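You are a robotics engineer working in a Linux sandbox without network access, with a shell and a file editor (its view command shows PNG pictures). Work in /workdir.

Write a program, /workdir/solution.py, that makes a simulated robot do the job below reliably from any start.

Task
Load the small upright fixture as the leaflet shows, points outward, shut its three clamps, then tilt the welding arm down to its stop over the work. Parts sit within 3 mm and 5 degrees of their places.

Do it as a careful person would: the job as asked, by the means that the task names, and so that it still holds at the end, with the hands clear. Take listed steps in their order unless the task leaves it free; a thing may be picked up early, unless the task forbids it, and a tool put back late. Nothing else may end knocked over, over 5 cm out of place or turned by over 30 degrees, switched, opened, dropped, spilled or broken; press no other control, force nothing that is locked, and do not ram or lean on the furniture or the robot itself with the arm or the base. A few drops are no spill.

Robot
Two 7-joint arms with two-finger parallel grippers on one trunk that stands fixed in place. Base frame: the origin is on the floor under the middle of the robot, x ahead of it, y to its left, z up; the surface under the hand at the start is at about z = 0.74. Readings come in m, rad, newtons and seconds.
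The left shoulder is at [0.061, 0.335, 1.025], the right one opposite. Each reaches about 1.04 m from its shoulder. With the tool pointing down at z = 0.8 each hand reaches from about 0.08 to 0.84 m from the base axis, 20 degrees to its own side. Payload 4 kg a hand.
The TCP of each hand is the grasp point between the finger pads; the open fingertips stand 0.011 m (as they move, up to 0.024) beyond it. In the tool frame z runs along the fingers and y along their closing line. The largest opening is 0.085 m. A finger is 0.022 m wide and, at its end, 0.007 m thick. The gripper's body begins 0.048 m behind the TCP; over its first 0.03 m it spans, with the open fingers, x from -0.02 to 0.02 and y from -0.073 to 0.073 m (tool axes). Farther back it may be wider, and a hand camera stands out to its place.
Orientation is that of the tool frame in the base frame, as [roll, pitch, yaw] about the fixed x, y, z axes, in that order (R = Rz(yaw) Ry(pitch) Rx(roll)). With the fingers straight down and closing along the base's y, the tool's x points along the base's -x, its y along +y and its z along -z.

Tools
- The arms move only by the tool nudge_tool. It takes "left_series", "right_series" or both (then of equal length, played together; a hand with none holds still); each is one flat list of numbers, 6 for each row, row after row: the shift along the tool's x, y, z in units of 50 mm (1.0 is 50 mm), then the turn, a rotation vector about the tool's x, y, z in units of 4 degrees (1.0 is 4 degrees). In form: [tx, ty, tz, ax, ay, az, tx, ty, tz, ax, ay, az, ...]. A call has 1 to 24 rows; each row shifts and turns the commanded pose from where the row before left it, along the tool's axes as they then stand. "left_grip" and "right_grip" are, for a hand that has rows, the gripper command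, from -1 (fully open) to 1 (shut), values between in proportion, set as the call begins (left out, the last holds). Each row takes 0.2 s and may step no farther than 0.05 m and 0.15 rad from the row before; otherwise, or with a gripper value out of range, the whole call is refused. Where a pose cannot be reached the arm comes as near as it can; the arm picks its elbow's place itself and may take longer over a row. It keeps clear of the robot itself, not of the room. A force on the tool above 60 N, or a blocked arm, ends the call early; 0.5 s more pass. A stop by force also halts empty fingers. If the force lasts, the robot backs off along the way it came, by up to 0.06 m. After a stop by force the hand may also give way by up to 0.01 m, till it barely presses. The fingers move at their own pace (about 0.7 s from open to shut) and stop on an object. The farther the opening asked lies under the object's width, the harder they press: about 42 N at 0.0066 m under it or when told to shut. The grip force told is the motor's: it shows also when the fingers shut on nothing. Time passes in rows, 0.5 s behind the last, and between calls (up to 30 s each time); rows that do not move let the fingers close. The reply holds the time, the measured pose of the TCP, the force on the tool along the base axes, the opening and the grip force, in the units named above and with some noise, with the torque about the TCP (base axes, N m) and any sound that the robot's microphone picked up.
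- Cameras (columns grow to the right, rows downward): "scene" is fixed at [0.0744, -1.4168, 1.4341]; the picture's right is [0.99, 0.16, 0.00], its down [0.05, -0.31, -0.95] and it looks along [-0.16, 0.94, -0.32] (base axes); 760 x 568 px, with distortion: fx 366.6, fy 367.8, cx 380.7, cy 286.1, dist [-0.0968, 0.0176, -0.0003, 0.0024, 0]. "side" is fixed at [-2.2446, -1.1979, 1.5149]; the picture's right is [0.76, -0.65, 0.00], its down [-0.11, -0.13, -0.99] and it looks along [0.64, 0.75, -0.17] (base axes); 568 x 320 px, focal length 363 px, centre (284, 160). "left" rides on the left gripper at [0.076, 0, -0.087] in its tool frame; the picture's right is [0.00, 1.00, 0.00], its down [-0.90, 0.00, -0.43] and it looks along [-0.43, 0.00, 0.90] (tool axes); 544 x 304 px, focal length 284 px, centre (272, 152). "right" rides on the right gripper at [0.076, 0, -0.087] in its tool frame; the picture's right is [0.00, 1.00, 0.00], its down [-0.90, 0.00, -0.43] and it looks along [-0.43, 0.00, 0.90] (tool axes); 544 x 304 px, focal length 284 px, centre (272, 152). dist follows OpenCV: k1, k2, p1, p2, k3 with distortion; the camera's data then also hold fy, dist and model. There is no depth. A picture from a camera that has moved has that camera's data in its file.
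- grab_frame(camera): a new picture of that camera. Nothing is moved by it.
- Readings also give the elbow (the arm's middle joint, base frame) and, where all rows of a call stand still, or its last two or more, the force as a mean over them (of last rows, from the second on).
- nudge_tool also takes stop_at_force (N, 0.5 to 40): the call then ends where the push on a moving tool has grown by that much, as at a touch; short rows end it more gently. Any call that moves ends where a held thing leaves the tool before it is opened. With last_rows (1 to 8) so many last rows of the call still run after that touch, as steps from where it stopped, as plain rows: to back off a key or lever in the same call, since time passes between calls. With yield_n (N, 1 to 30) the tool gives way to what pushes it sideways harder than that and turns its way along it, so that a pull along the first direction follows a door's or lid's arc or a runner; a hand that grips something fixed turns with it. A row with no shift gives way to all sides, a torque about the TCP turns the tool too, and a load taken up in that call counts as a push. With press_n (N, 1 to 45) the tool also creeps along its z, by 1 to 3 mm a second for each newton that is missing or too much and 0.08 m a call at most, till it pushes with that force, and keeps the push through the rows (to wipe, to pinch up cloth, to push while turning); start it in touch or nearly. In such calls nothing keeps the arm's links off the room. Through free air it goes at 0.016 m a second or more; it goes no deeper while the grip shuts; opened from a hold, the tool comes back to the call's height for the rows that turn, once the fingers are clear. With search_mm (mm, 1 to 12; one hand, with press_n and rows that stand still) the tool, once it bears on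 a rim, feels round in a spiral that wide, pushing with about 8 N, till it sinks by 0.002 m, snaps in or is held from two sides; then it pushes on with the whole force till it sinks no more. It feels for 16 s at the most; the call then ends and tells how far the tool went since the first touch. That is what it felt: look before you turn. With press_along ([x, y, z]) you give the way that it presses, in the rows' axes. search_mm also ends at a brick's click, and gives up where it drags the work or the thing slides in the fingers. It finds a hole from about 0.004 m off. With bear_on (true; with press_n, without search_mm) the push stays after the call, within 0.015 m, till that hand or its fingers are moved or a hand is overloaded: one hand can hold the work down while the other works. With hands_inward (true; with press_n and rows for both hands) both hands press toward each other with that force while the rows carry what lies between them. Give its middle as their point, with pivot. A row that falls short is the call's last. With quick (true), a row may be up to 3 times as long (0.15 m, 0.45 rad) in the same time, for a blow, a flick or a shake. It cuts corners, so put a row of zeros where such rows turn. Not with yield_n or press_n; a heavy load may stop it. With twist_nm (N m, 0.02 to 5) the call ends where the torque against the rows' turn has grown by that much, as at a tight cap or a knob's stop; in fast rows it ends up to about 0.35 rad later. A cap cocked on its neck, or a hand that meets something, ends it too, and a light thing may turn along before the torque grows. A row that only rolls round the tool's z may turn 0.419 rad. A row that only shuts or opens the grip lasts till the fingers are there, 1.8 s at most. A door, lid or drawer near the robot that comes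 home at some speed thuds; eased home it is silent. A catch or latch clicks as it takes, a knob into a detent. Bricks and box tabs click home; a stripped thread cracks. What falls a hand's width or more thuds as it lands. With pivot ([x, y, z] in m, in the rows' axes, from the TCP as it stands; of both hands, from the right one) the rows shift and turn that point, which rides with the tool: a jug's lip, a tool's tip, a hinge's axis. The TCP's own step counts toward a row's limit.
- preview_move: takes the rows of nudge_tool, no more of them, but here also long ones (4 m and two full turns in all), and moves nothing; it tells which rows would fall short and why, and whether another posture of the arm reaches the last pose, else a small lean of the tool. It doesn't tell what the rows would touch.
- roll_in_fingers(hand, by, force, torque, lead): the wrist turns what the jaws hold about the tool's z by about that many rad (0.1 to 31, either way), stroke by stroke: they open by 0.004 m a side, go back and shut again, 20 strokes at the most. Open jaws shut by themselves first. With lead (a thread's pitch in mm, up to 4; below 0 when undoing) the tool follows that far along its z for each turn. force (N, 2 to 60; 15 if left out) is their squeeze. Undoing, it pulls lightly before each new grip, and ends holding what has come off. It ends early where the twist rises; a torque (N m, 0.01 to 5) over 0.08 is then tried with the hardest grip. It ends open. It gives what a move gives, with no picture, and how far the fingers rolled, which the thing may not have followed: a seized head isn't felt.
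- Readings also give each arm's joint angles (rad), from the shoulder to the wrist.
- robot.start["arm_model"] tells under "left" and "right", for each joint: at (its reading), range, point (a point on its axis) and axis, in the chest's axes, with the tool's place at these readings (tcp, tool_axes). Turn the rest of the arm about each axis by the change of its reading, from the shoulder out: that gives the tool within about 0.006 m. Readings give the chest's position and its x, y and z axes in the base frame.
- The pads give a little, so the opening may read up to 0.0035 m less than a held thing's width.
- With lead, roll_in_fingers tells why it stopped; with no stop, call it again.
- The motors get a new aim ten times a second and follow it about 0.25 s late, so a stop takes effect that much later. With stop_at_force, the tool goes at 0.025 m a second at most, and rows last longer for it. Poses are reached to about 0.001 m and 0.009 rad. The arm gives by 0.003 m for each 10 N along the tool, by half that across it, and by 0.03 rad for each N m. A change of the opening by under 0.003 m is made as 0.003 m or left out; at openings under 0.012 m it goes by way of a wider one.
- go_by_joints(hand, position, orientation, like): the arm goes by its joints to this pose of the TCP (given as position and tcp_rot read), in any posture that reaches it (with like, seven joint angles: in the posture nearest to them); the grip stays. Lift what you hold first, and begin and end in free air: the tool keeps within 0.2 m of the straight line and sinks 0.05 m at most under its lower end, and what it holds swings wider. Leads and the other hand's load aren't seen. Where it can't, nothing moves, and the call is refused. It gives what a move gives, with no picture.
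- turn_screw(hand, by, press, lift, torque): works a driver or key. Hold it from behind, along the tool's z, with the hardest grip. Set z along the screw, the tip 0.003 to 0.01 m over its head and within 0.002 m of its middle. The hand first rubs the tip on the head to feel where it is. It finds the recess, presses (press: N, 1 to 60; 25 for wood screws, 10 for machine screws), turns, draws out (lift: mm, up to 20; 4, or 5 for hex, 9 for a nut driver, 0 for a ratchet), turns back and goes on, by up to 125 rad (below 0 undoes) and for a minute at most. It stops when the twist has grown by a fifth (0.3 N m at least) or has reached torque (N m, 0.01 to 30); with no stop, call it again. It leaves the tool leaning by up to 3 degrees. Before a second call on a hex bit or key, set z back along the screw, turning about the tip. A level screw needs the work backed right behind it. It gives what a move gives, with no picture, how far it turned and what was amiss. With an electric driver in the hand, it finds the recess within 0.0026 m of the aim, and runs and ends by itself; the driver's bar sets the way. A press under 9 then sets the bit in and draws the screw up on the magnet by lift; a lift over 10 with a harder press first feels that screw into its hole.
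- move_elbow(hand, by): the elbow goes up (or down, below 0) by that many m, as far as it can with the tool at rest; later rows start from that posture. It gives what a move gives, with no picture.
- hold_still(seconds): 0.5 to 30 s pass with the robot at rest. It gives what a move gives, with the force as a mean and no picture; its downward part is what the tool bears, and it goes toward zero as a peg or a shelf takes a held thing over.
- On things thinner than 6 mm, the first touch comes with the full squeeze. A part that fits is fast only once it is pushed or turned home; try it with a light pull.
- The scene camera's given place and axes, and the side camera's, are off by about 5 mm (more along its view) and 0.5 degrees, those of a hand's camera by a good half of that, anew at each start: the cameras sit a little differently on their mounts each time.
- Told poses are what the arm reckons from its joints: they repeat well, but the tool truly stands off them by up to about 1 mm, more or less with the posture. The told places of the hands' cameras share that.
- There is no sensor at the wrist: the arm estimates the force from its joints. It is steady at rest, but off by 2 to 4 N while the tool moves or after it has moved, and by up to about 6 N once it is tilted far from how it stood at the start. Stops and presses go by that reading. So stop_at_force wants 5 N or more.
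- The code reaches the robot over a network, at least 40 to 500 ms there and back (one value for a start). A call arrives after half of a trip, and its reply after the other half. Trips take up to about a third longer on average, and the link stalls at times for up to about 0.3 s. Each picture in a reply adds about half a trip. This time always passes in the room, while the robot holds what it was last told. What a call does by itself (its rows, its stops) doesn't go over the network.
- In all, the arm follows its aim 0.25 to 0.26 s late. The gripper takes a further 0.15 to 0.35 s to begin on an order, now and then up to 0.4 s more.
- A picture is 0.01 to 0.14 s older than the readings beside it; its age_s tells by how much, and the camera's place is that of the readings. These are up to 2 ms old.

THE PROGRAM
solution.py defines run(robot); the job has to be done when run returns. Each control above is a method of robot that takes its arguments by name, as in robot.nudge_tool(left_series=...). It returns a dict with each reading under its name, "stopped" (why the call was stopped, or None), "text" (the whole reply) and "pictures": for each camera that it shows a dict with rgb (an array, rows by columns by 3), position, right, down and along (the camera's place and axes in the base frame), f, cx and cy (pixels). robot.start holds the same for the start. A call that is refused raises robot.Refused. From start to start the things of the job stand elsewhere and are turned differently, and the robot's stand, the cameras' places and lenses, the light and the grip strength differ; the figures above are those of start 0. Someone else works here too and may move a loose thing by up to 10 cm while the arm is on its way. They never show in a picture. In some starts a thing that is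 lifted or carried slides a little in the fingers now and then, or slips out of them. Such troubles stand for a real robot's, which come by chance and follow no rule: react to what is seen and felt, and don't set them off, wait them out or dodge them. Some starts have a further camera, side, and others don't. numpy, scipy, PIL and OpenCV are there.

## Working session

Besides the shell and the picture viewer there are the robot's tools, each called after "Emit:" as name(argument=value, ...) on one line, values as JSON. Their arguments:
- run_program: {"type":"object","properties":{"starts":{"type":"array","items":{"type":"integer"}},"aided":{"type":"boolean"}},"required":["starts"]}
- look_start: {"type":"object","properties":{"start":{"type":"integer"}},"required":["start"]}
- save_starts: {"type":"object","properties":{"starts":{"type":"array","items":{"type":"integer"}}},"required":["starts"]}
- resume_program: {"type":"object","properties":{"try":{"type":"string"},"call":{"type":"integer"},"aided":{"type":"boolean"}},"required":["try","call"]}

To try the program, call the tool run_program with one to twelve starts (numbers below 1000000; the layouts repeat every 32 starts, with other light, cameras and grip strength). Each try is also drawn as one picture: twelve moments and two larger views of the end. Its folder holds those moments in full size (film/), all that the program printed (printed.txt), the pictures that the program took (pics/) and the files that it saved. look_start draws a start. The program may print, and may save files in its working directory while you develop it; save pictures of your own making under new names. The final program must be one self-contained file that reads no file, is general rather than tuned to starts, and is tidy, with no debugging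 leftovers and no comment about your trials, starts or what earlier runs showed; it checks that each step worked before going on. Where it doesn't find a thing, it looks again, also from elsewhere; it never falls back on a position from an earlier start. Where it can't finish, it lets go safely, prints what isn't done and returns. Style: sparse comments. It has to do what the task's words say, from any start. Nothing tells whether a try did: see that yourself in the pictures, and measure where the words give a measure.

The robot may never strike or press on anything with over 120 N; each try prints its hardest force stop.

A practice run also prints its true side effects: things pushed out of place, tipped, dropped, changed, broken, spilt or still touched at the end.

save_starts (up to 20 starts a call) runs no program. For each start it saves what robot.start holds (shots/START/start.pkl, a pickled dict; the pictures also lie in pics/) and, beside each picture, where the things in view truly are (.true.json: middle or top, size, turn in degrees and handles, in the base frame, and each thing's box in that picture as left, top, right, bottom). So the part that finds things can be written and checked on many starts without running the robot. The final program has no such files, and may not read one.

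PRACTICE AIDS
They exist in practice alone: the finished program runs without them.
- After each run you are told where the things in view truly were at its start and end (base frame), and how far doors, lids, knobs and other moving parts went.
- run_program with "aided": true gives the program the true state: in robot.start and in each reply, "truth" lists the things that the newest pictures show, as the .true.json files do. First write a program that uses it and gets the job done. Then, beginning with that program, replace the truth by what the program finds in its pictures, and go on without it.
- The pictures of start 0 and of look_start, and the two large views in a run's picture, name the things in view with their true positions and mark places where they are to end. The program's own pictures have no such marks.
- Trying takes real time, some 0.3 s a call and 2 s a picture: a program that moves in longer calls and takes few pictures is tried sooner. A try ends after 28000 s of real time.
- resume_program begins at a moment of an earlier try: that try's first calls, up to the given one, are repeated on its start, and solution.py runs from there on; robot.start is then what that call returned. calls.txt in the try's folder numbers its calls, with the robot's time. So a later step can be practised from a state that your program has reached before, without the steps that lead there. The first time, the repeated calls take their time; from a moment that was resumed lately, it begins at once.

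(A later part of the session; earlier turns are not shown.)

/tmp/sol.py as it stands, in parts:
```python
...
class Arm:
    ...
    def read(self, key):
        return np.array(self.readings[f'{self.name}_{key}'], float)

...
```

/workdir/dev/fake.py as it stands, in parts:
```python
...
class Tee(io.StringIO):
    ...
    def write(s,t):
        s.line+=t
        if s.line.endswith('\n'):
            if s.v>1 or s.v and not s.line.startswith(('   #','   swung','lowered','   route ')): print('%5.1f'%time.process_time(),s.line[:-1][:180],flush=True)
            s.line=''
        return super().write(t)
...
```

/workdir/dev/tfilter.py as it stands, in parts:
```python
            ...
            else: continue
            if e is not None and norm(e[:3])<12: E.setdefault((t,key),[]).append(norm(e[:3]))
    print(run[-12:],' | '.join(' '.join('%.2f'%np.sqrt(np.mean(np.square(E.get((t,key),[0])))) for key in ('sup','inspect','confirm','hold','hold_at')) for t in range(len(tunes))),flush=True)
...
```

```bash
cd /workdir; python - <<'E'
s=open('dev/tfilter.py').read()
s=s.replace("            if e is not None and norm(e[:3])<12:","            if e is not None and os.environ.get('V') and tune and norm(e[:2])>float(os.environ['V']): print('  ',k,sh['tag'],key,e.round(1),j.last[0].count,round(j.last[0].support,2),j.last[1].round(1),arm.bias[12:].round(2))\n            if e is not None and key=='hold_at' and norm(e[:3])<12: XY.setdefault((t,arm.load.kind.name),[]).append(e[:3])\n            if e is not None and norm(e[:3])<12:")
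s=s.replace("append(norm(e[:3]))","append(norm(e[:2]))").replace("res={}","res={}; XY={}")
s+="for k,e in sorted(XY.items()): print(k,len(e),np.mean(e,0).round(2),np.std(e,0).round(2))\n"
open('dev/tfilter.py','w').write(s)
E
export OMP_NUM_THREADS=1 OPENBLAS_NUM_THREADS=1; T="[None,[(0.25,0.04),0.6,1,0.5]]"
(V=2 NOBUILD=1 timeout 560 python dev/tfilter.py "$T" runs/025_start{130,111,129,117,114} > /tmp/f1.txt 2>&1 &  V=2 NOBUILD=1 timeout 560 python dev/tfilter.py "$T" runs/023_start{85,80,100,79} runs/025_start132 > /tmp/f2.txt 2>&1; wait); cat /tmp/f1.txt /tmp/f2.txt | sed -E 's/ +/ /g; s/\[ /[/g; s/ \]/]/g'
```

```text
 29 inspect upright inspect [-9.2 0.7 0.3 0.5 90.] 343 0.82 [0.5 0.1 0.1 0.2 1.1 0.5] [-0.05 -0.3 0.17 -0.07 0.03 0.11 0.17]
 30 inspect upright inspect [-10.3 0.7 0.2 0.6 90.] 337 0.81 [0.5 -0.1 0. 0.5 0.7 0.6] [-0.05 -0.3 0.17 -0.07 0.03 0.11 0.17]
 31 confirm upright confirm [-2. 0.5 0.3 0.2 90.] 124 0.84 [-0.7 1.9 0.2 -1.2 -0.4 -0.7] [-0.08 -0.33 0.16 -0.05 0.02 0.11 0.18]
 41 hold upright hold [-2.6 -0.3 2. -0.4 8.] 540 0.88 [-0. -0.7 0.2 0. 0. 0.8] [-0.13 -0.37 0.16 -0.04 0.01 0.1 0.22]
 42 hold upright hold [-5.1 -0.9 1.9 -0.4 10.] 524 0.87 [-0.1 -0.7 0.4 -0.1 -0.4 0.6] [-0.13 -0.37 0.16 -0.04 0.01 0.1 0.22]
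 43 hold upright hold_at [6. -0.7 1.3 -0.4 16.] 346 0.85 [-0.2 0.5 0.5 -0.6 -0.5 0.1] [-0.13 -0.38 0.16 -0.05 0.01 0.09 0.23]
 44 hold upright hold_at [6.5 -1.3 0.7 -1. 13.] 323 0.91 [-0.3 0. 0.1 -0.3 -0.5 0.1] [-0.13 -0.38 0.16 -0.05 0.01 0.09 0.23]
 45 hold upright hold [7.2 3.6 -0. -0.3 14.] 6 0.67 [-0. 0. 0. -0.1 -0.1 -0.] [-0.13 -0.38 0.16 -0.05 0.01 0.09 0.23]
 50 confirm upright confirm [-2.6 -2.2 0.4 179.9 90.] 90 0.77 [0.1 0.1 -0.1 -0. 0.2 0.] [-0.13 -0.39 0.18 -0.05 0. 0.09 0.24]
 56 hold upright hold [-2.3 -3.8 -2.6 -179.7 90.] 116 0.83 [-0.2 0.1 -0.1 0. -0.4 -0.2] [-0.13 -0.4 0.19 -0.05 -0.01 0.06 0.25]
 66 inspect upright inspect [-4.2 1.1 0.5 0.2 90.] 105 0.8 [0.1 0.5 0.1 -0.6 0.2 -0.3] [-0.14 -0.4 0.2 -0.05 -0.01 0.06 0.27]
 67 inspect upright inspect [-4.2 0.9 0.5 0.2 90.] 106 0.76 [0.1 0.4 0.1 -0.6 0.3 -0.4] [-0.14 -0.4 0.2 -0.05 -0.01 0.06 0.27]
 68 confirm upright confirm [-7.4 1.9 0.5 0.1 90.] 83 0.96 [-0.6 1. -0.7 -0.5 -0.6 -0.5] [-0.15 -0.41 0.19 -0.05 -0.01 0.05 0.27]
 70 hold upright hold [-2.9 1.7 1.4 0.8 1.] 275 0.88 [0.9 -0.5 0.2 1. 0.9 0.6] [-0.15 -0.41 0.19 -0.05 0. 0.05 0.27]
 86 hold cross tube hold [1. -1.7 1.4 0.1 1.] 154 0.71 [0.5 -0.5 0.2 0.1 0.2 0.1] [-0.16 -0.42 0.2 -0.04 0. 0.05 0.28]
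025_start130 0.34 4.95 5.04 4.36 2.42 | 0.15 3.68 2.67 2.18 2.80
 32 hold upright hold [2. -0.6 -1.2 0.3 90.] 8 1.0 [0. 0.1 -0. -0. -0. -0.] [0.02 -0.24 -0.08 0.27 0.18 -0.32 -0.01]
025_start111 0.24 1.38 2.30 1.95 1.16 | 0.15 0.60 0.79 0.96 0.57
 21 hold foot hold [2.1 -0.4 -1. -0.3 1.] 635 0.84 [-0.5 -1.2 -0.1 0.3 0.6 -0.6] [0.02 -0.01 -0. -0.04 -0.01 0.02 -0.05]
 22 hold foot hold_at [2.5 -0.6 -0.1 -0.3 1.] 522 0.85 [-0.2 -0.8 0.1 -0.1 -0. -0.3] [0.02 -0.01 -0. -0.04 -0.01 0.02 -0.05]
 24 inspect upright inspect [2.3 1.2 -0.3 -0.5 90.] 324 0.72 [0.3 -1.1 -0.3 0.9 -0.3 -0.4] [0.06 0.02 0.04 0. 0.08 -0.02 0.02]
025_start129 0.27 1.23 1.28 1.07 1.66 | 0.24 1.24 1.08 1.14 1.71
 24 hold upright hold [-0.3 -3. 0.2 -0.8 1.] 189 0.79 [-0.1 0.1 0.4 -0.2 -0.6 -0.2] [-0.03 -0.01 -0.01 -0.04 0.02 -0. 0.06]
 35 hold upright hold [3.2 1.1 -2.2 0. 90.] 122 0.85 [-0.2 0.1 0.2 -0.1 0. -0.] [-0.03 0.01 -0. -0.04 0.02 0.01 0.07]
 36 hold upright hold [-0.4 -3.5 3.5 0. 1.] 175 0.78 [0. -0.2 0. 0.4 -0.3 -0.2] [-0.03 0.01 0. -0.04 0.02 0.01 0.06]
 47 hold upright hold [-2.9 -1.1 0.8 -0.4 0.] 582 0.88 [-0.4 -0.4 -0.2 0.7 -0.2 -0.] [0.03 0.05 0.02 -0.08 -0. -0.03 -0.04]
 48 hold upright hold_at [-3. -0.8 1.3 -0.4 1.] 531 0.87 [-0. 0.2 0.3 -0.4 0. 0.4] [0.03 0.05 0.02 -0.08 -0. -0.02 -0.04]
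 60 hold upright hold [2.3 0.5 -0.5 0.2 1.] 0 0 [0. 0. 0. 0. 0. 0.] [-0.03 0.01 0. -0.04 0.02 0.01 0.06]
 65 hold upright hold_at [2.1 0.6 -0.5 0. 0.] 557 0.79 [0.1 0.4 -0.1 -0.6 -0. -0.1] [-0.03 0. 0. -0.04 0.02 0.01 0.06]
025_start117 0.19 0.87 1.01 1.65 1.59 | 0.18 0.81 0.79 1.69 1.73
 12 hold foot hold [2.4 -0.1 -1.4 0.1 1.] 616 0.82 [-0.7 -0.5 0.7 0.6 0.6 0.2] [-0.01 0.01 -0. -0.05 0. -0. -0.01]
 32 hold upright hold [1.5 -1.3 0. 0.1 0.] 280 0.74 [0.4 0.7 0.3 -0.7 0.1 0.1] [0.04 -0.06 -0.02 -0.02 0.01 -0.06 -0.06]
 39 inspect upright inspect [2.9 0.4 -0.1 -0. 90.] 109 0.93 [0.1 0. -0.3 -0.1 0.3 -0.] [-0.08 0.03 -0.1 -0.02 -0.03 -0.08 0.03]
 58 hold cross tube hold [2.3 -0. -2.6 0.3 1.] 61 0.97 [0.3 0. -0.2 0. 0.3 -0.1] [0.05 -0.06 -0.03 -0.03 0.01 -0.06 -0.07]
 63 hold cross tube hold_at [2.3 -0. -1.5 -0.3 22.] 342 0.9 [-0.3 -0. -0.2 0.3 -0.1 -0.2] [0.05 -0.06 -0.03 -0.03 0.01 -0.05 -0.07]
025_start114 0.24 1.49 1.12 1.59 1.63 | 0.20 1.27 1.07 1.44 1.71
None sup 0.27 (>2: 0, >3: 0 of 311) inspect 2.83 (>2: 14, >3: 11 of 60) confirm 2.80 (>2: 14, >3: 12 of 56) hold 2.80 (>2: 42, >3: 27 of 114) hold_at 1.86 (>2: 9, >3: 4 of 35)
[(0.25, 0.04), 0.6, 1, 0.5] sup 0.18 (>2: 0, >3: 0 of 311) inspect 2.16 (>2: 6, >3: 4 of 62) confirm 1.47 (>2: 3, >3: 2 of 53) hold 1.68 (>2: 16, >3: 8 of 116) hold_at 2.07 (>2: 6, >3: 3 of 33)
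(0, 'cross tube') 6 [0.94 -0.3 -0.54] [0.66 0.25 0.8]
(0, 'foot') 10 [0.88 -0.07 -0.64] [0.99 0.61 0.65]
(0, 'upright') 19 [-0.48 -0.18 -0.6] [2.06 0.52 1.37]
(1, 'cross tube') 4 [1.11 0.22 -0.78] [0.99 0.24 1.18]
(1, 'foot') 10 [0.73 -0.31 -0.5] [0.9 0.43 0.53]
(1, 'upright') 19 [0.53 -0.26 0.3] [2.33 0.53 0.83]
 22 hold upright hold [-2.1 0.1 -2. 0.3 90.] 120 0.69 [0.2 0.3 -0.4 -0.4 -0.2 -0.3] [-0.12 0. 0.01 -0.01 -0.13 -0.02 0.14]
 23 hold upright hold [1.5 -14.2 35. -0.6 0.] 377 0.7 [0.1 -0.6 -0.6 0.2 0. 0.4] [-0.11 -0. 0.04 -0.02 -0.14 -0.01 0.14]
 24 hold upright hold [0.9 -9.3 36. 0.1 3.] 402 0.69 [0. 0.2 -0.3 -0.4 -0.3 0.1] [-0.11 -0. 0.03 -0.03 -0.14 -0.01 0.15]
 25 hold upright hold [0.8 -5. 36.9 0.1 5.] 419 0.64 [0.2 0.2 -0.2 -0.3 -0.2 -0.] [-0.11 -0.01 0.03 -0.03 -0.14 -0.01 0.14]
 26 hold upright hold [-0. -3.4 36.8 0. 6.] 421 0.64 [0.1 0.1 -0.2 -0.2 -0.3 0.1] [-0.11 -0.01 0.03 -0.03 -0.14 -0.01 0.14]
 27 hold upright hold [0. -2.3 37. 0. 6.] 424 0.63 [0. 0.1 -0.4 0.1 -0.4 0.1] [-0.11 -0.01 0.03 -0.03 -0.14 -0.01 0.14]
 28 hold upright hold [0. -2.7 36.9 -0.6 6.] 423 0.66 [0.3 0. -0.1 0.1 -0.1 0.2] [-0.11 -0.01 0.02 -0.03 -0.14 -0.01 0.14]
 29 hold upright hold [0.3 -2.9 37. 0.2 6.] 425 0.66 [0.2 0.1 -0. -0.2 -0. -0.] [-0.11 -0.01 0.02 -0.03 -0.14 -0.01 0.14]
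 30 hold upright hold [1. -3.6 37.1 0.3 5.] 539 0.68 [1. -0.3 1. 0.2 1. 0.2] [-0.12 -0.01 0.02 -0.03 -0.14 -0.01 0.15]
 31 hold upright hold [1. -3.5 36.9 -0.8 5.] 486 0.7 [0.5 0.1 0.4 -0.3 0.2 -0.3] [-0.12 -0.01 0.03 -0.03 -0.14 -0.01 0.15]
 32 hold upright hold [0.6 -2.6 36.4 -0.2 6.] 483 0.68 [-0. -0.2 -0.2 0.2 -0.4 -0.] [-0.12 -0.01 0.03 -0.03 -0.14 -0.01 0.15]
 33 hold upright hold [1.1 -2.6 36.2 0.2 5.] 486 0.71 [0.4 -0.2 0.1 0.2 0.1 0.1] [-0.11 -0.01 0.03 -0.03 -0.14 -0.01 0.15]
 34 hold upright hold [1.4 -2.5 36.3 0.2 5.] 486 0.69 [0.1 -0.1 -0.1 0. -0.4 -0.1] [-0.11 -0.01 0.03 -0.03 -0.14 -0.01 0.15]
 35 hold upright hold [0.8 -2.7 36.6 0.2 5.] 486 0.69 [-0. 0. -0.1 -0.2 -0.4 -0.2] [-0.11 -0.01 0.03 -0.03 -0.14 -0.01 0.15]
 36 hold upright hold [0.6 -2.7 36.1 0. 5.] 487 0.7 [0.1 -0.1 0.1 0.1 -0.1 -0.] [-0.11 -0.01 0.03 -0.03 -0.14 -0.01 0.15]
 37 hold upright hold [1.9 -2.2 37. 0.1 5.] 223 0.69 [-0.1 0.1 -0.3 -0.2 -0.5 -0.2] [-0.11 -0.01 0.02 -0.03 -0.14 -0.01 0.14]
 38 hold upright hold [2.9 -2.5 35.8 0.1 4.] 192 0.72 [0. 0.1 -0.1 -0.1 0.1 0.1] [-0.11 -0.01 0.02 -0.03 -0.14 -0.01 0.14]
 39 hold upright hold [2. -2.2 36.9 0.1 3.] 197 0.68 [-0. 0.1 -0.1 -0.1 -0.1 -0.1] [-0.11 -0.01 0.03 -0.03 -0.14 -0.01 0.14]
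 40 hold upright hold [1.8 -2.1 36.2 0.1 4.] 191 0.76 [0. 0. -0.1 -0.1 0.1 0.1] [-0.11 -0.01 0.03 -0.03 -0.14 -0.01 0.14]
 41 hold upright hold [2.6 -1.6 36. 0.1 3.] 175 0.77 [0. 0. -0.1 0.1 -0. 0.1] [-0.11 -0.01 0.03 -0.03 -0.14 -0.01 0.14]
 42 hold upright hold [2.1 -1.8 36.3 -0. 3.] 192 0.69 [0.1 0. -0.1 -0.1 0.1 0.2] [-0.11 -0.01 0.03 -0.03 -0.14 -0.01 0.14]
 43 hold upright hold [1.8 -1.2 36.3 0. 3.] 202 0.71 [-0. 0.1 -0.2 -0.1 -0.2 0.] [-0.11 -0.01 0.03 -0.03 -0.14 -0.01 0.14]
 45 hold upright hold [1.7 -2.6 36.1 -0.2 0.] 281 0.79 [-0.2 -0. 0. -0.3 -0.1 -0.1] [-0.11 -0.01 0.03 -0.03 -0.14 -0.01 0.14]
 46 hold upright hold [1.8 -2. 36.6 -0.1 1.] 271 0.82 [-0.2 -0.2 -0.1 0. -0.1 0.2] [-0.11 -0.01 0.03 -0.03 -0.14 -0.01 0.14]
 57 hold upright hold [1.8 -0.9 35.6 -0. 2.] 501 0.74 [0.1 -0.4 -0.1 0.5 -0.1 0.3] [-0.11 -0. 0.02 -0.02 -0.13 -0.01 0.14]
 59 hold upright hold [1.4 -1.8 35.2 0.2 1.] 483 0.68 [0.3 -0.5 0. 0.4 0.3 0.2] [-0.11 -0.01 0.02 -0.02 -0.13 -0.01 0.14]
 60 hold upright hold [1.2 -2.4 36.2 0.1 1.] 495 0.7 [0.1 -0.1 -0.1 -0.2 0. -0.2] [-0.11 -0.01 0.02 -0.02 -0.13 -0.01 0.14]
 61 hold upright hold [1.3 -2.3 35.4 0.1 1.] 490 0.7 [0.1 -0.3 -0.2 0.3 -0.1 0.] [-0.11 -0.01 0.02 -0.02 -0.13 -0.01 0.14]
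 62 hold upright hold [1.2 -2.5 36. 0.1 1.] 497 0.71 [-0.2 -0.1 -0.3 -0.1 -0.4 -0.2] [-0.11 -0.01 0.02 -0.02 -0.13 -0.01 0.14]
 63 hold upright hold [2.1 -3. 35.4 0.1 1.] 492 0.72 [0.5 -0.1 0.5 -0.1 0.5 -0.2] [-0.11 -0.01 0.02 -0.02 -0.13 -0.01 0.14]
 64 hold upright hold [1.7 -3. 35.7 0.2 1.] 490 0.7 [0. -0.1 -0.1 -0. -0.2 -0.2] [-0.11 -0.01 0.02 -0.02 -0.13 -0.01 0.14]
 65 hold upright hold [2.2 -2.6 34.9 0.1 1.] 406 0.7 [-0.4 0. -0.3 -0.1 -0.8 -0.2] [-0.11 -0.01 0.03 -0.02 -0.13 -0.01 0.14]
 66 hold upright hold [1.8 -2.1 36.1 -0.1 1.] 403 0.69 [-0.2 0.1 -0.2 -0.1 -0.6 -0.1] [-0.11 -0.01 0.03 -0.02 -0.13 -0.01 0.14]
 67 hold upright hold [1.2 -2.3 36.1 0.1 1.] 402 0.7 [0.1 0.1 -0. -0.2 -0.2 0.] [-0.11 -0.01 0.03 -0.02 -0.13 -0.01 0.14]
 68 hold upright hold [1.2 -2.1 34.9 0. 1.] 397 0.7 [0.1 -0. 0. -0. -0.1 0.] [-0.11 -0.01 0.03 -0.02 -0.13 -0.01 0.14]
 70 hold upright hold [1. -1.9 35.2 -0. 1.] 403 0.69 [0.1 -0.1 0. 0.1 -0.1 0.1] [-0.11 -0.01 0.03 -0.02 -0.13 -0.01 0.14]
 71 hold upright hold [1.3 -2. 35.4 0. 2.] 396 0.67 [0.2 0. 0.1 0. -0. 0.1] [-0.11 -0.01 0.03 -0.02 -0.13 -0.01 0.14]
 79 hold upright hold [2.2 -0.1 36. -0.1 2.] 255 0.62 [0.3 -0.2 0.4 0.3 -0.6 0.1] [-0.11 -0.02 0.03 -0.02 -0.13 -0.01 0.14]
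 80 hold upright hold [3. -1. 35.3 -0.3 1.] 250 0.61 [0.1 -0. 0.2 0.2 -0.4 0.2] [-0.11 -0.02 0.03 -0.02 -0.13 -0.01 0.14]
 81 hold upright hold [2.8 -0.7 35.6 -0.1 1.] 250 0.64 [0.1 0.1 0.2 -0. -0.3 -0.] [-0.11 -0.02 0.03 -0.02 -0.13 -0.01 0.14]
 82 hold upright hold [2. -0.9 35.1 -0.2 1.] 250 0.65 [0.2 0. 0.2 0. -0.1 0.2] [-0.11 -0.02 0.03 -0.02 -0.13 -0.01 0.14]
 83 hold upright hold [2.7 -1.2 36.3 -0.1 0.] 251 0.67 [0.2 0.2 0.3 -0.2 0.1 -0.2] [-0.11 -0.02 0.03 -0.02 -0.13 -0.01 0.14]
 84 hold upright hold [2.6 -0.7 35.4 -0.1 0.] 241 0.62 [0.1 0. 0.3 0.1 -0. 0.1] [-0.11 -0.02 0.03 -0.02 -0.13 -0.01 0.14]
 85 hold upright hold [2.5 -0.9 35.8 -0.1 1.] 253 0.66 [0. 0. 0. 0.1 -0.2 0.2] [-0.11 -0.02 0.03 -0.02 -0.13 -0.01 0.14]
 86 hold upright hold [2.4 -0.9 35.5 -0. 1.] 319 0.69 [-0.3 0.1 0. -0.4 -0.2 -0.] [-0.11 -0.02 0.03 -0.02 -0.13 -0.01 0.14]
 87 hold upright hold [2.3 0. 36.3 -0.1 1.] 284 0.7 [-0.2 0.1 -0.3 -0.3 -0.3 -0.1] [-0.11 -0.02 0.03 -0.02 -0.13 -0.01 0.14]
 88 hold upright hold [2.3 -0.5 36.3 -0.1 1.] 282 0.71 [-0. 0.1 0. -0.3 0.3 0.1] [-0.11 -0.02 0.03 -0.02 -0.13 -0.01 0.14]
 96 hold upright hold [1.9 -0.5 36.5 -0.1 0.] 65 0.75 [-0.1 0.1 -0. -0.2 -0. -0.3] [-0.11 -0.02 0.02 -0.02 -0.13 -0.01 0.14]
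 97 hold upright hold [2.2 -1. 36.3 -0.1 0.] 65 0.78 [0. -0. -0. 0. 0.1 0.1] [-0.11 -0.02 0.02 -0.02 -0.13 -0.01 0.14]
 99 hold upright hold [2.1 -0.6 36.5 -0.2 0.] 71 0.73 [0. -0. 0. -0. 0.2 0.2] [-0.11 -0.02 0.02 -0.02 -0.13 -0.01 0.14]
 100 hold upright hold [2.2 -2.2 35.3 0.2 0.] 511 0.72 [0. -0.7 0.4 0.9 -0. -0.1] [-0.11 -0.03 0.02 -0.02 -0.13 -0.01 0.14]
 101 hold upright hold [1.7 -2.6 35.3 0.2 0.] 479 0.73 [0.2 -0.4 0.5 0.6 0.2 0.] [-0.11 -0.03 0.03 -0.02 -0.13 -0.01 0.14]
 102 hold upright hold [1.8 -3.4 35.4 -0.3 0.] 481 0.73 [-0.2 -0.2 -0.2 0.2 -0.5 -0.3] [-0.11 -0.04 0.03 -0.02 -0.13 -0.01 0.14]
 103 hold upright hold [1.5 -3.7 34.7 0.1 1.] 476 0.77 [0.1 0.1 0.1 0. 0. -0.4] [-0.11 -0.04 0.03 -0.02 -0.13 -0.01 0.14]
 104 hold upright hold [1.7 -3.7 35.6 -0.3 1.] 480 0.75 [0. -0.1 0. 0.2 -0.1 -0.2] [-0.11 -0.04 0.03 -0.02 -0.13 -0.01 0.14]
 105 hold upright hold [2.4 -3.8 35.6 -0.3 0.] 480 0.76 [0.2 0.2 0.2 -0.1 0.2 -0.4] [-0.11 -0.04 0.03 -0.02 -0.13 -0.01 0.14]
 106 hold upright hold [2.2 -3.4 35.3 -0.2 0.] 477 0.77 [0.1 0. 0.1 0.1 -0. -0.3] [-0.11 -0.04 0.03 -0.02 -0.13 -0.01 0.14]
 107 hold upright hold [1.9 -4. 35.2 -0. 0.] 459 0.74 [-0.2 -0.1 -0.5 0.2 -0.7 -0.] [-0.11 -0.04 0.03 -0.02 -0.13 -0.01 0.14]
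 108 hold upright hold [2.1 -2.7 35.8 0. 1.] 452 0.73 [-0.1 0.2 -0.3 -0.3 -0.2 -0.2] [-0.11 -0.04 0.03 -0.02 -0.13 -0.01 0.14]
 109 hold upright hold [1.6 -2.8 35.7 -0.5 0.] 448 0.75 [0.1 0.2 -0.1 -0.4 0.2 -0.2] [-0.11 -0.04 0.03 -0.02 -0.13 -0.01 0.14]
 110 hold upright hold [2.3 -2.9 35.1 -0.5 1.] 448 0.7 [0.1 0.1 -0.2 0. 0.1 0.1] [-0.11 -0.04 0.03 -0.02 -0.13 -0.01 0.14]
 111 hold upright hold [1.6 -3.4 35.7 0.4 1.] 447 0.7 [0.1 -0.1 -0.2 0.1 0. 0.1] [-0.11 -0.04 0.03 -0.02 -0.13 -0.01 0.14]
 112 hold upright hold [1.3 -3.1 35.6 -0.6 1.] 446 0.73 [0. -0.1 -0.2 0.2 -0. 0.2] [-0.11 -0.04 0.03 -0.02 -0.13 -0.01 0.14]
 113 hold upright hold [2.1 -2.8 35.9 -0.1 1.] 446 0.73 [0.2 0.1 -0.1 -0.1 0.2 0.] [-0.11 -0.04 0.03 -0.02 -0.13 -0.01 0.14]
/023_start85 0.34 1.25 1.89 1.29 1.36 | 0.28 1.20 1.20 1.37 1.23
 32 hold upright hold [1.3 -2.6 -0. -0.8 1.] 495 0.68 [-0. 0.1 -0.4 -0.5 -0.4 -0.3] [0.05 0. 0. -0.02 0.04 -0.09 -0.03]
 44 hold upright hold [1.8 -1.2 -2. 0. 7.] 586 0.63 [-0.6 0.2 -0.5 -0.1 -0.8 0.2] [0.05 -0. 0. -0.02 0.04 -0.1 -0.02]
 50 hold upright hold [2.8 0.8 1.5 -0.2 1.] 0 0 [0. 0. 0. 0. 0. 0.] [0.05 -0.03 -0. -0.02 0.03 -0.1 -0.03]
/023_start80 0.29 1.05 1.60 1.94 1.41 | 0.27 1.09 0.95 1.43 1.41
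 28 inspect upright inspect [2.3 -0.1 0.4 -0.2 90.] 321 0.71 [0.1 0.4 -0.1 -0.7 0.1 0.4] [-0.02 -0.03 -0.03 0.04 -0.01 -0.11 0.]
 32 inspect upright inspect [2.2 -0.7 -0.6 -0.1 90.] 276 0.74 [-0.3 0.2 0.3 -0.4 -0.5 0.2] [-0.02 -0.07 -0. 0.01 -0.03 -0.09 0.02]
 33 inspect upright inspect [2. -0.8 -0.6 -0.1 90.] 266 0.74 [-0.1 0. -0.1 -0.1 -0. 0.] [-0.02 -0.07 -0. 0.01 -0.03 -0.09 0.02]
 48 hold upright hold [0.3 -2.5 -0.2 0.1 1.] 141 0.69 [0. 0.3 0.2 -0.8 0.1 0.2] [-0.01 -0.05 -0.01 0. -0.03 -0.09 0.01]
 56 inspect upright inspect [1.9 1.4 -2. -0.5 90.] 427 0.74 [0.2 -0.4 -0.1 0.6 0.2 -0.2] [-0.01 -0.03 0. -0.02 -0.03 -0.07 0.01]
 57 inspect upright inspect [-1.1 1.9 -2. -0.4 90.] 184 0.75 [-0.2 0.5 -0. -0.9 -0.3 0.] [-0.01 -0.04 0. -0.02 -0.03 -0.07 0.01]
 64 hold upright hold [-0.1 -2.4 -1.7 0. 1.] 137 0.8 [0.2 0.1 0. -0.2 0.1 0.1] [-0.01 -0.04 0. -0.02 -0.03 -0.06 0.01]
 76 hold cross tube hold [1.5 -2.5 0.3 0.1 0.] 79 0.84 [-0. 0. 0.1 0. -0. -0.1] [-0.02 -0.13 -0.08 0.05 0.18 0.04 -0.01]
 77 hold cross tube hold_at [0.5 -2.3 -0.4 0.5 22.] 339 0.93 [0.1 0. -0.1 0.9 0.2 0.2] [-0.01 -0.13 -0.06 0.07 0.18 0.02 -0.01]
 78 hold cross tube hold [1.9 1.7 0. -0.5 22.] 323 0.95 [0.5 0.3 0.4 -0.4 0.8 0.] [-0.01 -0.14 -0.07 0.08 0.18 0.03 -0.02]
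023_start100 0.26 1.54 1.73 1.65 1.66 | 0.24 1.51 0.98 1.43 1.49
 39 hold upright hold [2.1 0.5 -0.3 0.1 0.] 0 0 [0. 0. 0. 0. 0. 0.] [0.03 -0.06 0.04 0.01 0.01 -0.03 0.01]
/023_start79 0.28 0.76 1.02 1.03 0.84 | 0.26 0.79 0.90 1.27 1.05
 28 hold upright hold [0.3 -3.3 -0.6 0.3 1.] 189 0.89 [0.7 0.1 -0.1 -0.1 0.3 0.] [-0.05 -0.01 -0.03 0. -0.03 -0.03 0.02]
025_start132 0.14 1.00 1.30 1.44 1.13 | 0.12 0.94 1.06 1.42 1.27
None sup 0.28 (>2: 0, >3: 0 of 316) inspect 1.20 (>2: 6, >3: 0 of 47) confirm 1.51 (>2: 7, >3: 1 of 38) hold 1.54 (>2: 12, >3: 6 of 83) hold_at 1.31 (>2: 1, >3: 0 of 22)
[(0.25, 0.04), 0.6, 1, 0.5] sup 0.25 (>2: 0, >3: 0 of 316) inspect 1.19 (>2: 5, >3: 0 of 47) confirm 1.01 (>2: 0, >3: 0 of 38) hold 1.39 (>2: 10, >3: 1 of 83) hold_at 1.32 (>2: 1, >3: 0 of 22)
(0, 'cross tube') 4 [1.01 -0.78 -1.38] [0.33 1.12 0.34]
(0, 'foot') 10 [0.52 -0.2 -0.25] [0.84 0.45 0.78]
(0, 'upright') 8 [0.29 -0.46 -0.63] [1.09 0.48 0.76]
(1, 'cross tube') 4 [1.06 -0.48 -1.52] [0.34 1.09 0.69]
(1, 'foot') 10 [0.47 -0.03 -0.31] [0.82 0.58 0.73]
(1, 'upright') 8 [0.36 -0.41 -0.81] [1.2 0.41 0.89]
```

```bash
cd /workdir; ls dev/src; wc -l dev/src/*; cat dev/src/60_watch.py
```

```text
10_geom.py
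20_model.py
25_parts.py
30_arm.py
40_see.py
50_plan.py
60_watch.py
65_look.py
70_handle.py
80_job.py
   178 dev/src/10_geom.py
   105 dev/src/20_model.py
   140 dev/src/25_parts.py
   226 dev/src/30_arm.py
   251 dev/src/40_see.py
   341 dev/src/50_plan.py
   209 dev/src/60_watch.py
   236 dev/src/65_look.py
   446 dev/src/70_handle.py
   221 dev/src/80_job.py
  2353 total
# ---------------------------------------------------------------- finding things

BENCH_GRID = Grid(-260, 460, -380, 500, 2)
ROUND = [(-90, -90, 0), (-90, 110, 0), (110, -150, 90), (110, 260, -70), (150, -60, 150), (260, 280, 0),
         (150, 120, -140), (-90, 0, 80), (-90, 0, -80), (280, -150, 60), (-60, 300, 0), (-60, -220, 0)]


TUNE = [(0.25, 0.04), 0.6, 1, 0.5]


class Watch(Cell):
    """Keeps the model of the cell in step with what the hand cameras show."""

    def __init__(self, robot):
        super().__init__(robot)
        self.free, self.arms_in_use = None, []

    def snap(self, arm):
        arm.rest()
        view = View(arm, arm.call('grab_frame', camera=arm.name)['pictures'][arm.name])
        keep_shot(self, view)  # DEV
        if arm.calibrated:
            self.register(view)
        return view

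    def blockers(self, but=None):
        loads = [arm.load.boxes() for arm in self.arms if arm.load not in (None, but)]
        return np.concatenate([self.things([but]), LEAFLETS, *loads])

    def calibrate(self, arm, views):
        """Fits the fixture's place and the camera's seat on the gripper to views of the fixture and the fingers."""
        def fixture(x, k):
            return inv(twist(x) @ arm.mean_base @ views[k].told @ twist(x[12 + 6 * k:]) @ twist(x[6:]))

        fingers = [Sighting(view.within(np.ones_like(view.usable)), PAD_EDGES, lambda x: inv(arm.mount @ twist(x[6:])))
                   for view in views]
        sightings = fingers + [Sighting(view, FIXTURE_EDGES, lambda x, k=k: fixture(x, k), self.blockers())
                               for k, view in enumerate(views)]
        spread = np.r_[15, 15, 1.5, 0.08, 0.08, 3, 3, 3, 5, 0.4, 0.4, 0.4,
                       (0.3, 0.3, 0.3, 0.05, 0.05, 0.05) * len(views)]
        seats = []
        for seat in itertools.product((0, -4, 4), (0, -4, 4), (0, -6, 6, -12, 12)):
            x = align(fingers[:1], spread[:12], (6, 4, 2.5, 1.5), np.r_[np.zeros(6), seat, 0, 0, 0])
            seats.append((fingers[0].support, np.pad(x, (0, 6 * len(views)))))
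        quality, x = 0, max(seats, key=lambda item: item[0])[1]
        for attempt in range(10):
            guess = x + bool(attempt) * self.random.normal(0, np.minimum(spread, 5)) * (np.arange(len(x)) < 6)
            guess = align(sightings, spread, (12, 9, 7, 6, 5, 4, 3, 2, 1.5, 1.5), guess)
            if support(sightings) > quality:
                quality, x = support(sightings), guess
            if quality > 0.82 or quality > 0.72 and attempt > 2:
                break
        log('calibrate', arm.name, attempt, round(quality, 2), x[:6], x[6:12], [(s.count, round(s.support, 2)) for s in sightings])  # DEV
        if quality > 0.6:
            arm.base = arm.mean_base = twist(x) @ arm.mean_base
            arm.lens, arm.calibrated = twist(x[6:]), True
            for view in views:
                self.register(view)
            arm.wood = np.median([self.wood_colour(view) for view in views])
            if not self.other(arm).calibrated:
                self.other(arm).base = self.other(arm).mean_base = arm.mean_base

    def register(self, view):
        """Learns more about the arm's bias from the fixture's edges in a view, as a Kalman filter does."""
        arm, leverage, fits = view.arm, view.leverage, []
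        arm.doubt[:6, :6] += np.diag(np.repeat(TUNE[0], 3) ** 2)
        root, trust = np.linalg.cholesky(leverage @ arm.doubt @ leverage.T), TUNE[1]

        def fixture(x):
            return inv(arm.mean_base @ view.told @ twist(leverage @ arm.bias + root @ x) @ arm.lens)

        for reaches in ((3, 2, 1.5), (9, 7, 5, 4, 3, 2, 1.5)):
            sighting = Sighting(view, FIXTURE_EDGES, fixture, self.blockers())
            fits.append((align([sighting], np.full(6, trust), reaches), sighting))
        x, sighting = max(fits, key=lambda fit: fit[1].weight * fit[1].support - TUNE[2] * fit[0] @ fit[0])
        log('register', leverage @ arm.bias + root @ x, sighting.count, round(sighting.support, 2), [(round(s.support, 2), round(norm(x), 1)) for x, s in fits])  # DEV
        self.last = sighting, x  # DEV
        if sighting.count > 40 and sighting.support > TUNE[3]:
            slopes, gain = trust * sighting.slopes(x), arm.doubt @ leverage.T @ inv(root).T
            left = inv(np.eye(6) + sighting.support * slopes.T @ slopes)
            arm.bias, arm.doubt = arm.bias + gain @ x, arm.doubt - gain @ (np.eye(6) - left) @ gain.T
        view.nudge = leverage @ arm.bias
        arm.reckon()

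    def open_pixels(self, view, but=None):
        """The pixels in which neither the hand nor the fixture or a part in it stands."""
        fixed = [t.boxes() for t in (*self.clamps, self.welder, *self.parts)
                 if t is not but and getattr(t, 'slot', True)]
        return view.usable & ~view.cover([carry(b, CORNERS) for b in np.concatenate([FIXTURE, *fixed])], 2)

    def wood_colour(self, view):
        middle = (np.abs(view.ground()[..., :2] - (20, 20)) < (180, 300)).all(2)
        return np.percentile(view.warm[middle & self.open_pixels(view)], 60)

    def metal(self, view):
        """1 where a picture shows bare metal, -1 where it shows the bench, 0 where it cannot tell."""
        telling = self.open_pixels(view) & (brink(view.ground()) > 0)
        return ((view.arm.wood - 0.25 - view.warm) / 0.1).clip(-1, 1) * telling

    @staticmethod
    def outline_match(kind, pose, views, metal):
        """How well a lying part's top shows as metal with bench around it, 1 at best; its sides mirror the bench."""
        solids = [carry(pose, solid) for solid in kind.solids]
        top = solids[0][solids[0][:, 2] > solids[0][:, 2].max() - 1]
        inside = np.concatenate([e[view.cover([top])] for view, e in zip(views, metal)])
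        around = np.concatenate([e[view.cover(solids, 4) & ~view.cover(solids, 1)] for view, e in zip(views, metal)])
        return (inside.sum() / max(np.count_nonzero(inside), 30) - around.sum() / max(np.count_nonzero(around), 30)) / 2

    def fit_part(self, part, pose, views, spread, reaches, shade=0.3):
        """Refines a part's pose; spread is along and about the world's axes at the part's middle."""
        middle = carry(pose, part.kind.middle)

        def moved(x):
            return about(middle, twist(x)) @ pose

        def place(view, x):
            return inv(view.pose) @ moved(x)

        blockers = np.concatenate([inv(pose) @ self.blockers(part), part.kind.shades])
        sightings = [Sighting(view, part.kind.edges, partial(place, view), blockers, shade) for view in views]
        x = align(sightings, spread, reaches)
        return Match(moved(x), sightings)

    @staticmethod
    def hull(views, metal, height):
        """A map of the bench at some height: 1 where the views show metal, -1 where they show the bench."""
        layers = np.array([view.flatten(e, BENCH_GRID, height) for view, e in zip(views, metal)])
        return (layers.sum(0) / np.maximum((np.abs(layers) > 0.05).sum(0), 1)).astype(np.float32)

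    def footprints(self, views, metal, kind, count=6):
        """The best places for a rectangle of metal, as large as a lying part, with bench around it."""
        length, width, height = np.ptp(carry(kind.rests[0], kind.solids[0]), axis=0).round().astype(int)
        hull, length = self.hull(views, metal, height), length - 12 * (kind is UPRIGHT)
        cell, size, found = BENCH_GRID.cell, 580, []
        for yaw in range(0, 90 if length == width else 180, 4):
            warp = cv2.getRotationMatrix2D((hull.shape[1] / 2, hull.shape[0] / 2), -yaw, 1)
            warp[:, 2] += size / 2 - np.array(hull.shape[::-1]) / 2
            turned = cv2.warpAffine(hull, warp, (size, size))

            def total(image, margin):
                window = ((width + margin) // cell | 1, (length + margin) // cell | 1)
                return cv2.boxFilter(image, -1, window, normalize=False)

            known = (np.abs(turned) > 0.05).astype(np.float32)
            area = length * width / cell ** 2
            inside = total(turned, -3) / np.maximum(total(known, -3), 0.5 * area)
            ring = np.maximum(total(known, 14) - total(known, 2), (length + width) * 1.5)
            around = (total(turned, 14) - total(turned, 2)) / ring
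            score = (inside - around) / 2
            for i, j in np.argwhere((score > 0.62) & (score == cv2.dilate(score, np.ones((9, 9))))):
                column, row = cv2.invertAffineTransform(warp) @ (j, i, 1)
                found.append((score[i, j], BENCH_GRID.origin + cell * np.array([row, column]), yaw))
        best = []
        for score, place, yaw in sorted(found, key=lambda item: -item[0]):
            if len(best) < count and on_bench(place) and all(norm(place - pose[:2, 3]) > 30 for pose in best):
                best.append(shift(*place) @ turn(z=yaw))
        return best

    def find_lying(self, views, kinds, least=1.1):
        """Parts of these kinds that the views show lying on the bench with some least sureness, the surest first."""
        metal, found = [self.metal(view) for view in views], []
        for kind in kinds:
            probe = Part(kind, np.eye(4))
            for place in self.footprints(views, metal, kind):
                poses = [place @ rest for rest in kind.rests]
                fits = [self.fit_part(probe, pose, views, (8, 8, 0.3, 0.2, 0.2, 5), (6, 4, 2.5, 1.5)) for pose in poses]
                rated = [(self.outline_match(kind, fit.pose, views, metal) + 0.3 * fit.support, fit) for fit in fits]
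                sureness, fit = max(rated, key=lambda item: item[0])
                log('   cand', kind.name, pp(fit.pose), [(round(r[0] - 0.3 * r[1].support, 2), round(r[1].support, 2)) for r in rated], round(fit.weight))  # DEV
                if sureness > least and fit.support > 0.35 and fit.weight > 9:
                    found.append((sureness, Part(kind, fit.pose)))
        return [part for _, part in sorted(found, key=lambda item: -item[0])]

    def unexplained(self, view):
        """The pixels that neither the hand nor an edge of anything known takes up."""
        to_camera, known = inv(view.pose), self.blockers()
        marks = np.zeros(view.size[::-1], np.uint8)
        for edges, pose in [(FIXTURE_EDGES, np.eye(4)), *((part.kind.edges, part.pose) for part in self.parts)]:
            points, ways, _ = view.edge_samples(edges, to_camera @ pose, inv(pose) @ known)
            ends = [view.project(carry(to_camera @ pose, points + k * ways)).round().astype(int) for k in (-5, 5)]
            for a, b in zip(*ends):
                cv2.line(marks, a, b, 1, 4)
        busy = [FITTINGS, *(thing.boxes() for thing in (*self.clamps, self.welder))]
        return (marks == 0) & view.usable & ~view.cover([carry(b, CORNERS) for b in np.concatenate(busy)], 1)

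    def find_astray(self, views, lost, seats):
        """A lost part by its edges: near some seats, standing on the bench, lying on the base plate or propped up."""
        kind, probe = lost.kind, Part(lost.kind, lost.pose)
        places = Grid(-130, 130, -130, 130, 4).level(0).reshape(-1, 3) + lost.middle * (1, 1, 0)
        overhang = np.ptp(kind.points, axis=0).max() / 2
        on_plate = places[(np.abs(places - (8, 0, 0)) < np.add((48, 170, 1), overhang)).all(1)]
        groups = [nearby(Part(kind, seat), 12) for seat in seats]
        groups.append(strewn(shift(z=5) @ kind.rests[0], on_plate, range(0, 90 if kind is FOOT else 180, 5)))
        groups += [strewn(np.eye(4), places, range(0, 360, 18))] * (kind is UPRIGHT)
        others = [carry(part.pose, solid) for part in self.parts for solid in part.kind.solids]
        metal = [self.metal(view) * ~view.cover(others, 2) for view in views]
        groups += [propped(kind, place) for place in self.footprints(views, metal, kind, 2)]
        views, fits = [view.within(self.unexplained(view)) for view in views], []
        for poses in groups:
            poses = poses[gaps(poses[:, None] @ kind.boxes, FIXTURE, 0) > -3.5] if len(poses) else poses
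            if not len(poses):
                continue
            borne, whole = sum(view.scan(kind.edges, inv(view.pose) @ poses) for view in views)
            for pose in leaders(poses, borne - whole / 2, kind.points, 3, 10):
                fits += [self.fit_part(probe, way, views, (4, 4, 2, 3, 3, 4), (4, 2.5, 1.5), 0.7)
                         for way in ways_of(kind, pose)]
        best = heapq.nlargest(1, fits, key=lambda fit: fit.evidence)
        log('   astray', [(pp(fit.pose), round(fit.support, 2)) for fit in best], sorted(round(f.evidence) for f in fits)[::-1][:12])  # DEV
        return [Part(kind, fit.pose) for fit in best if fit.evidence > 3]
```

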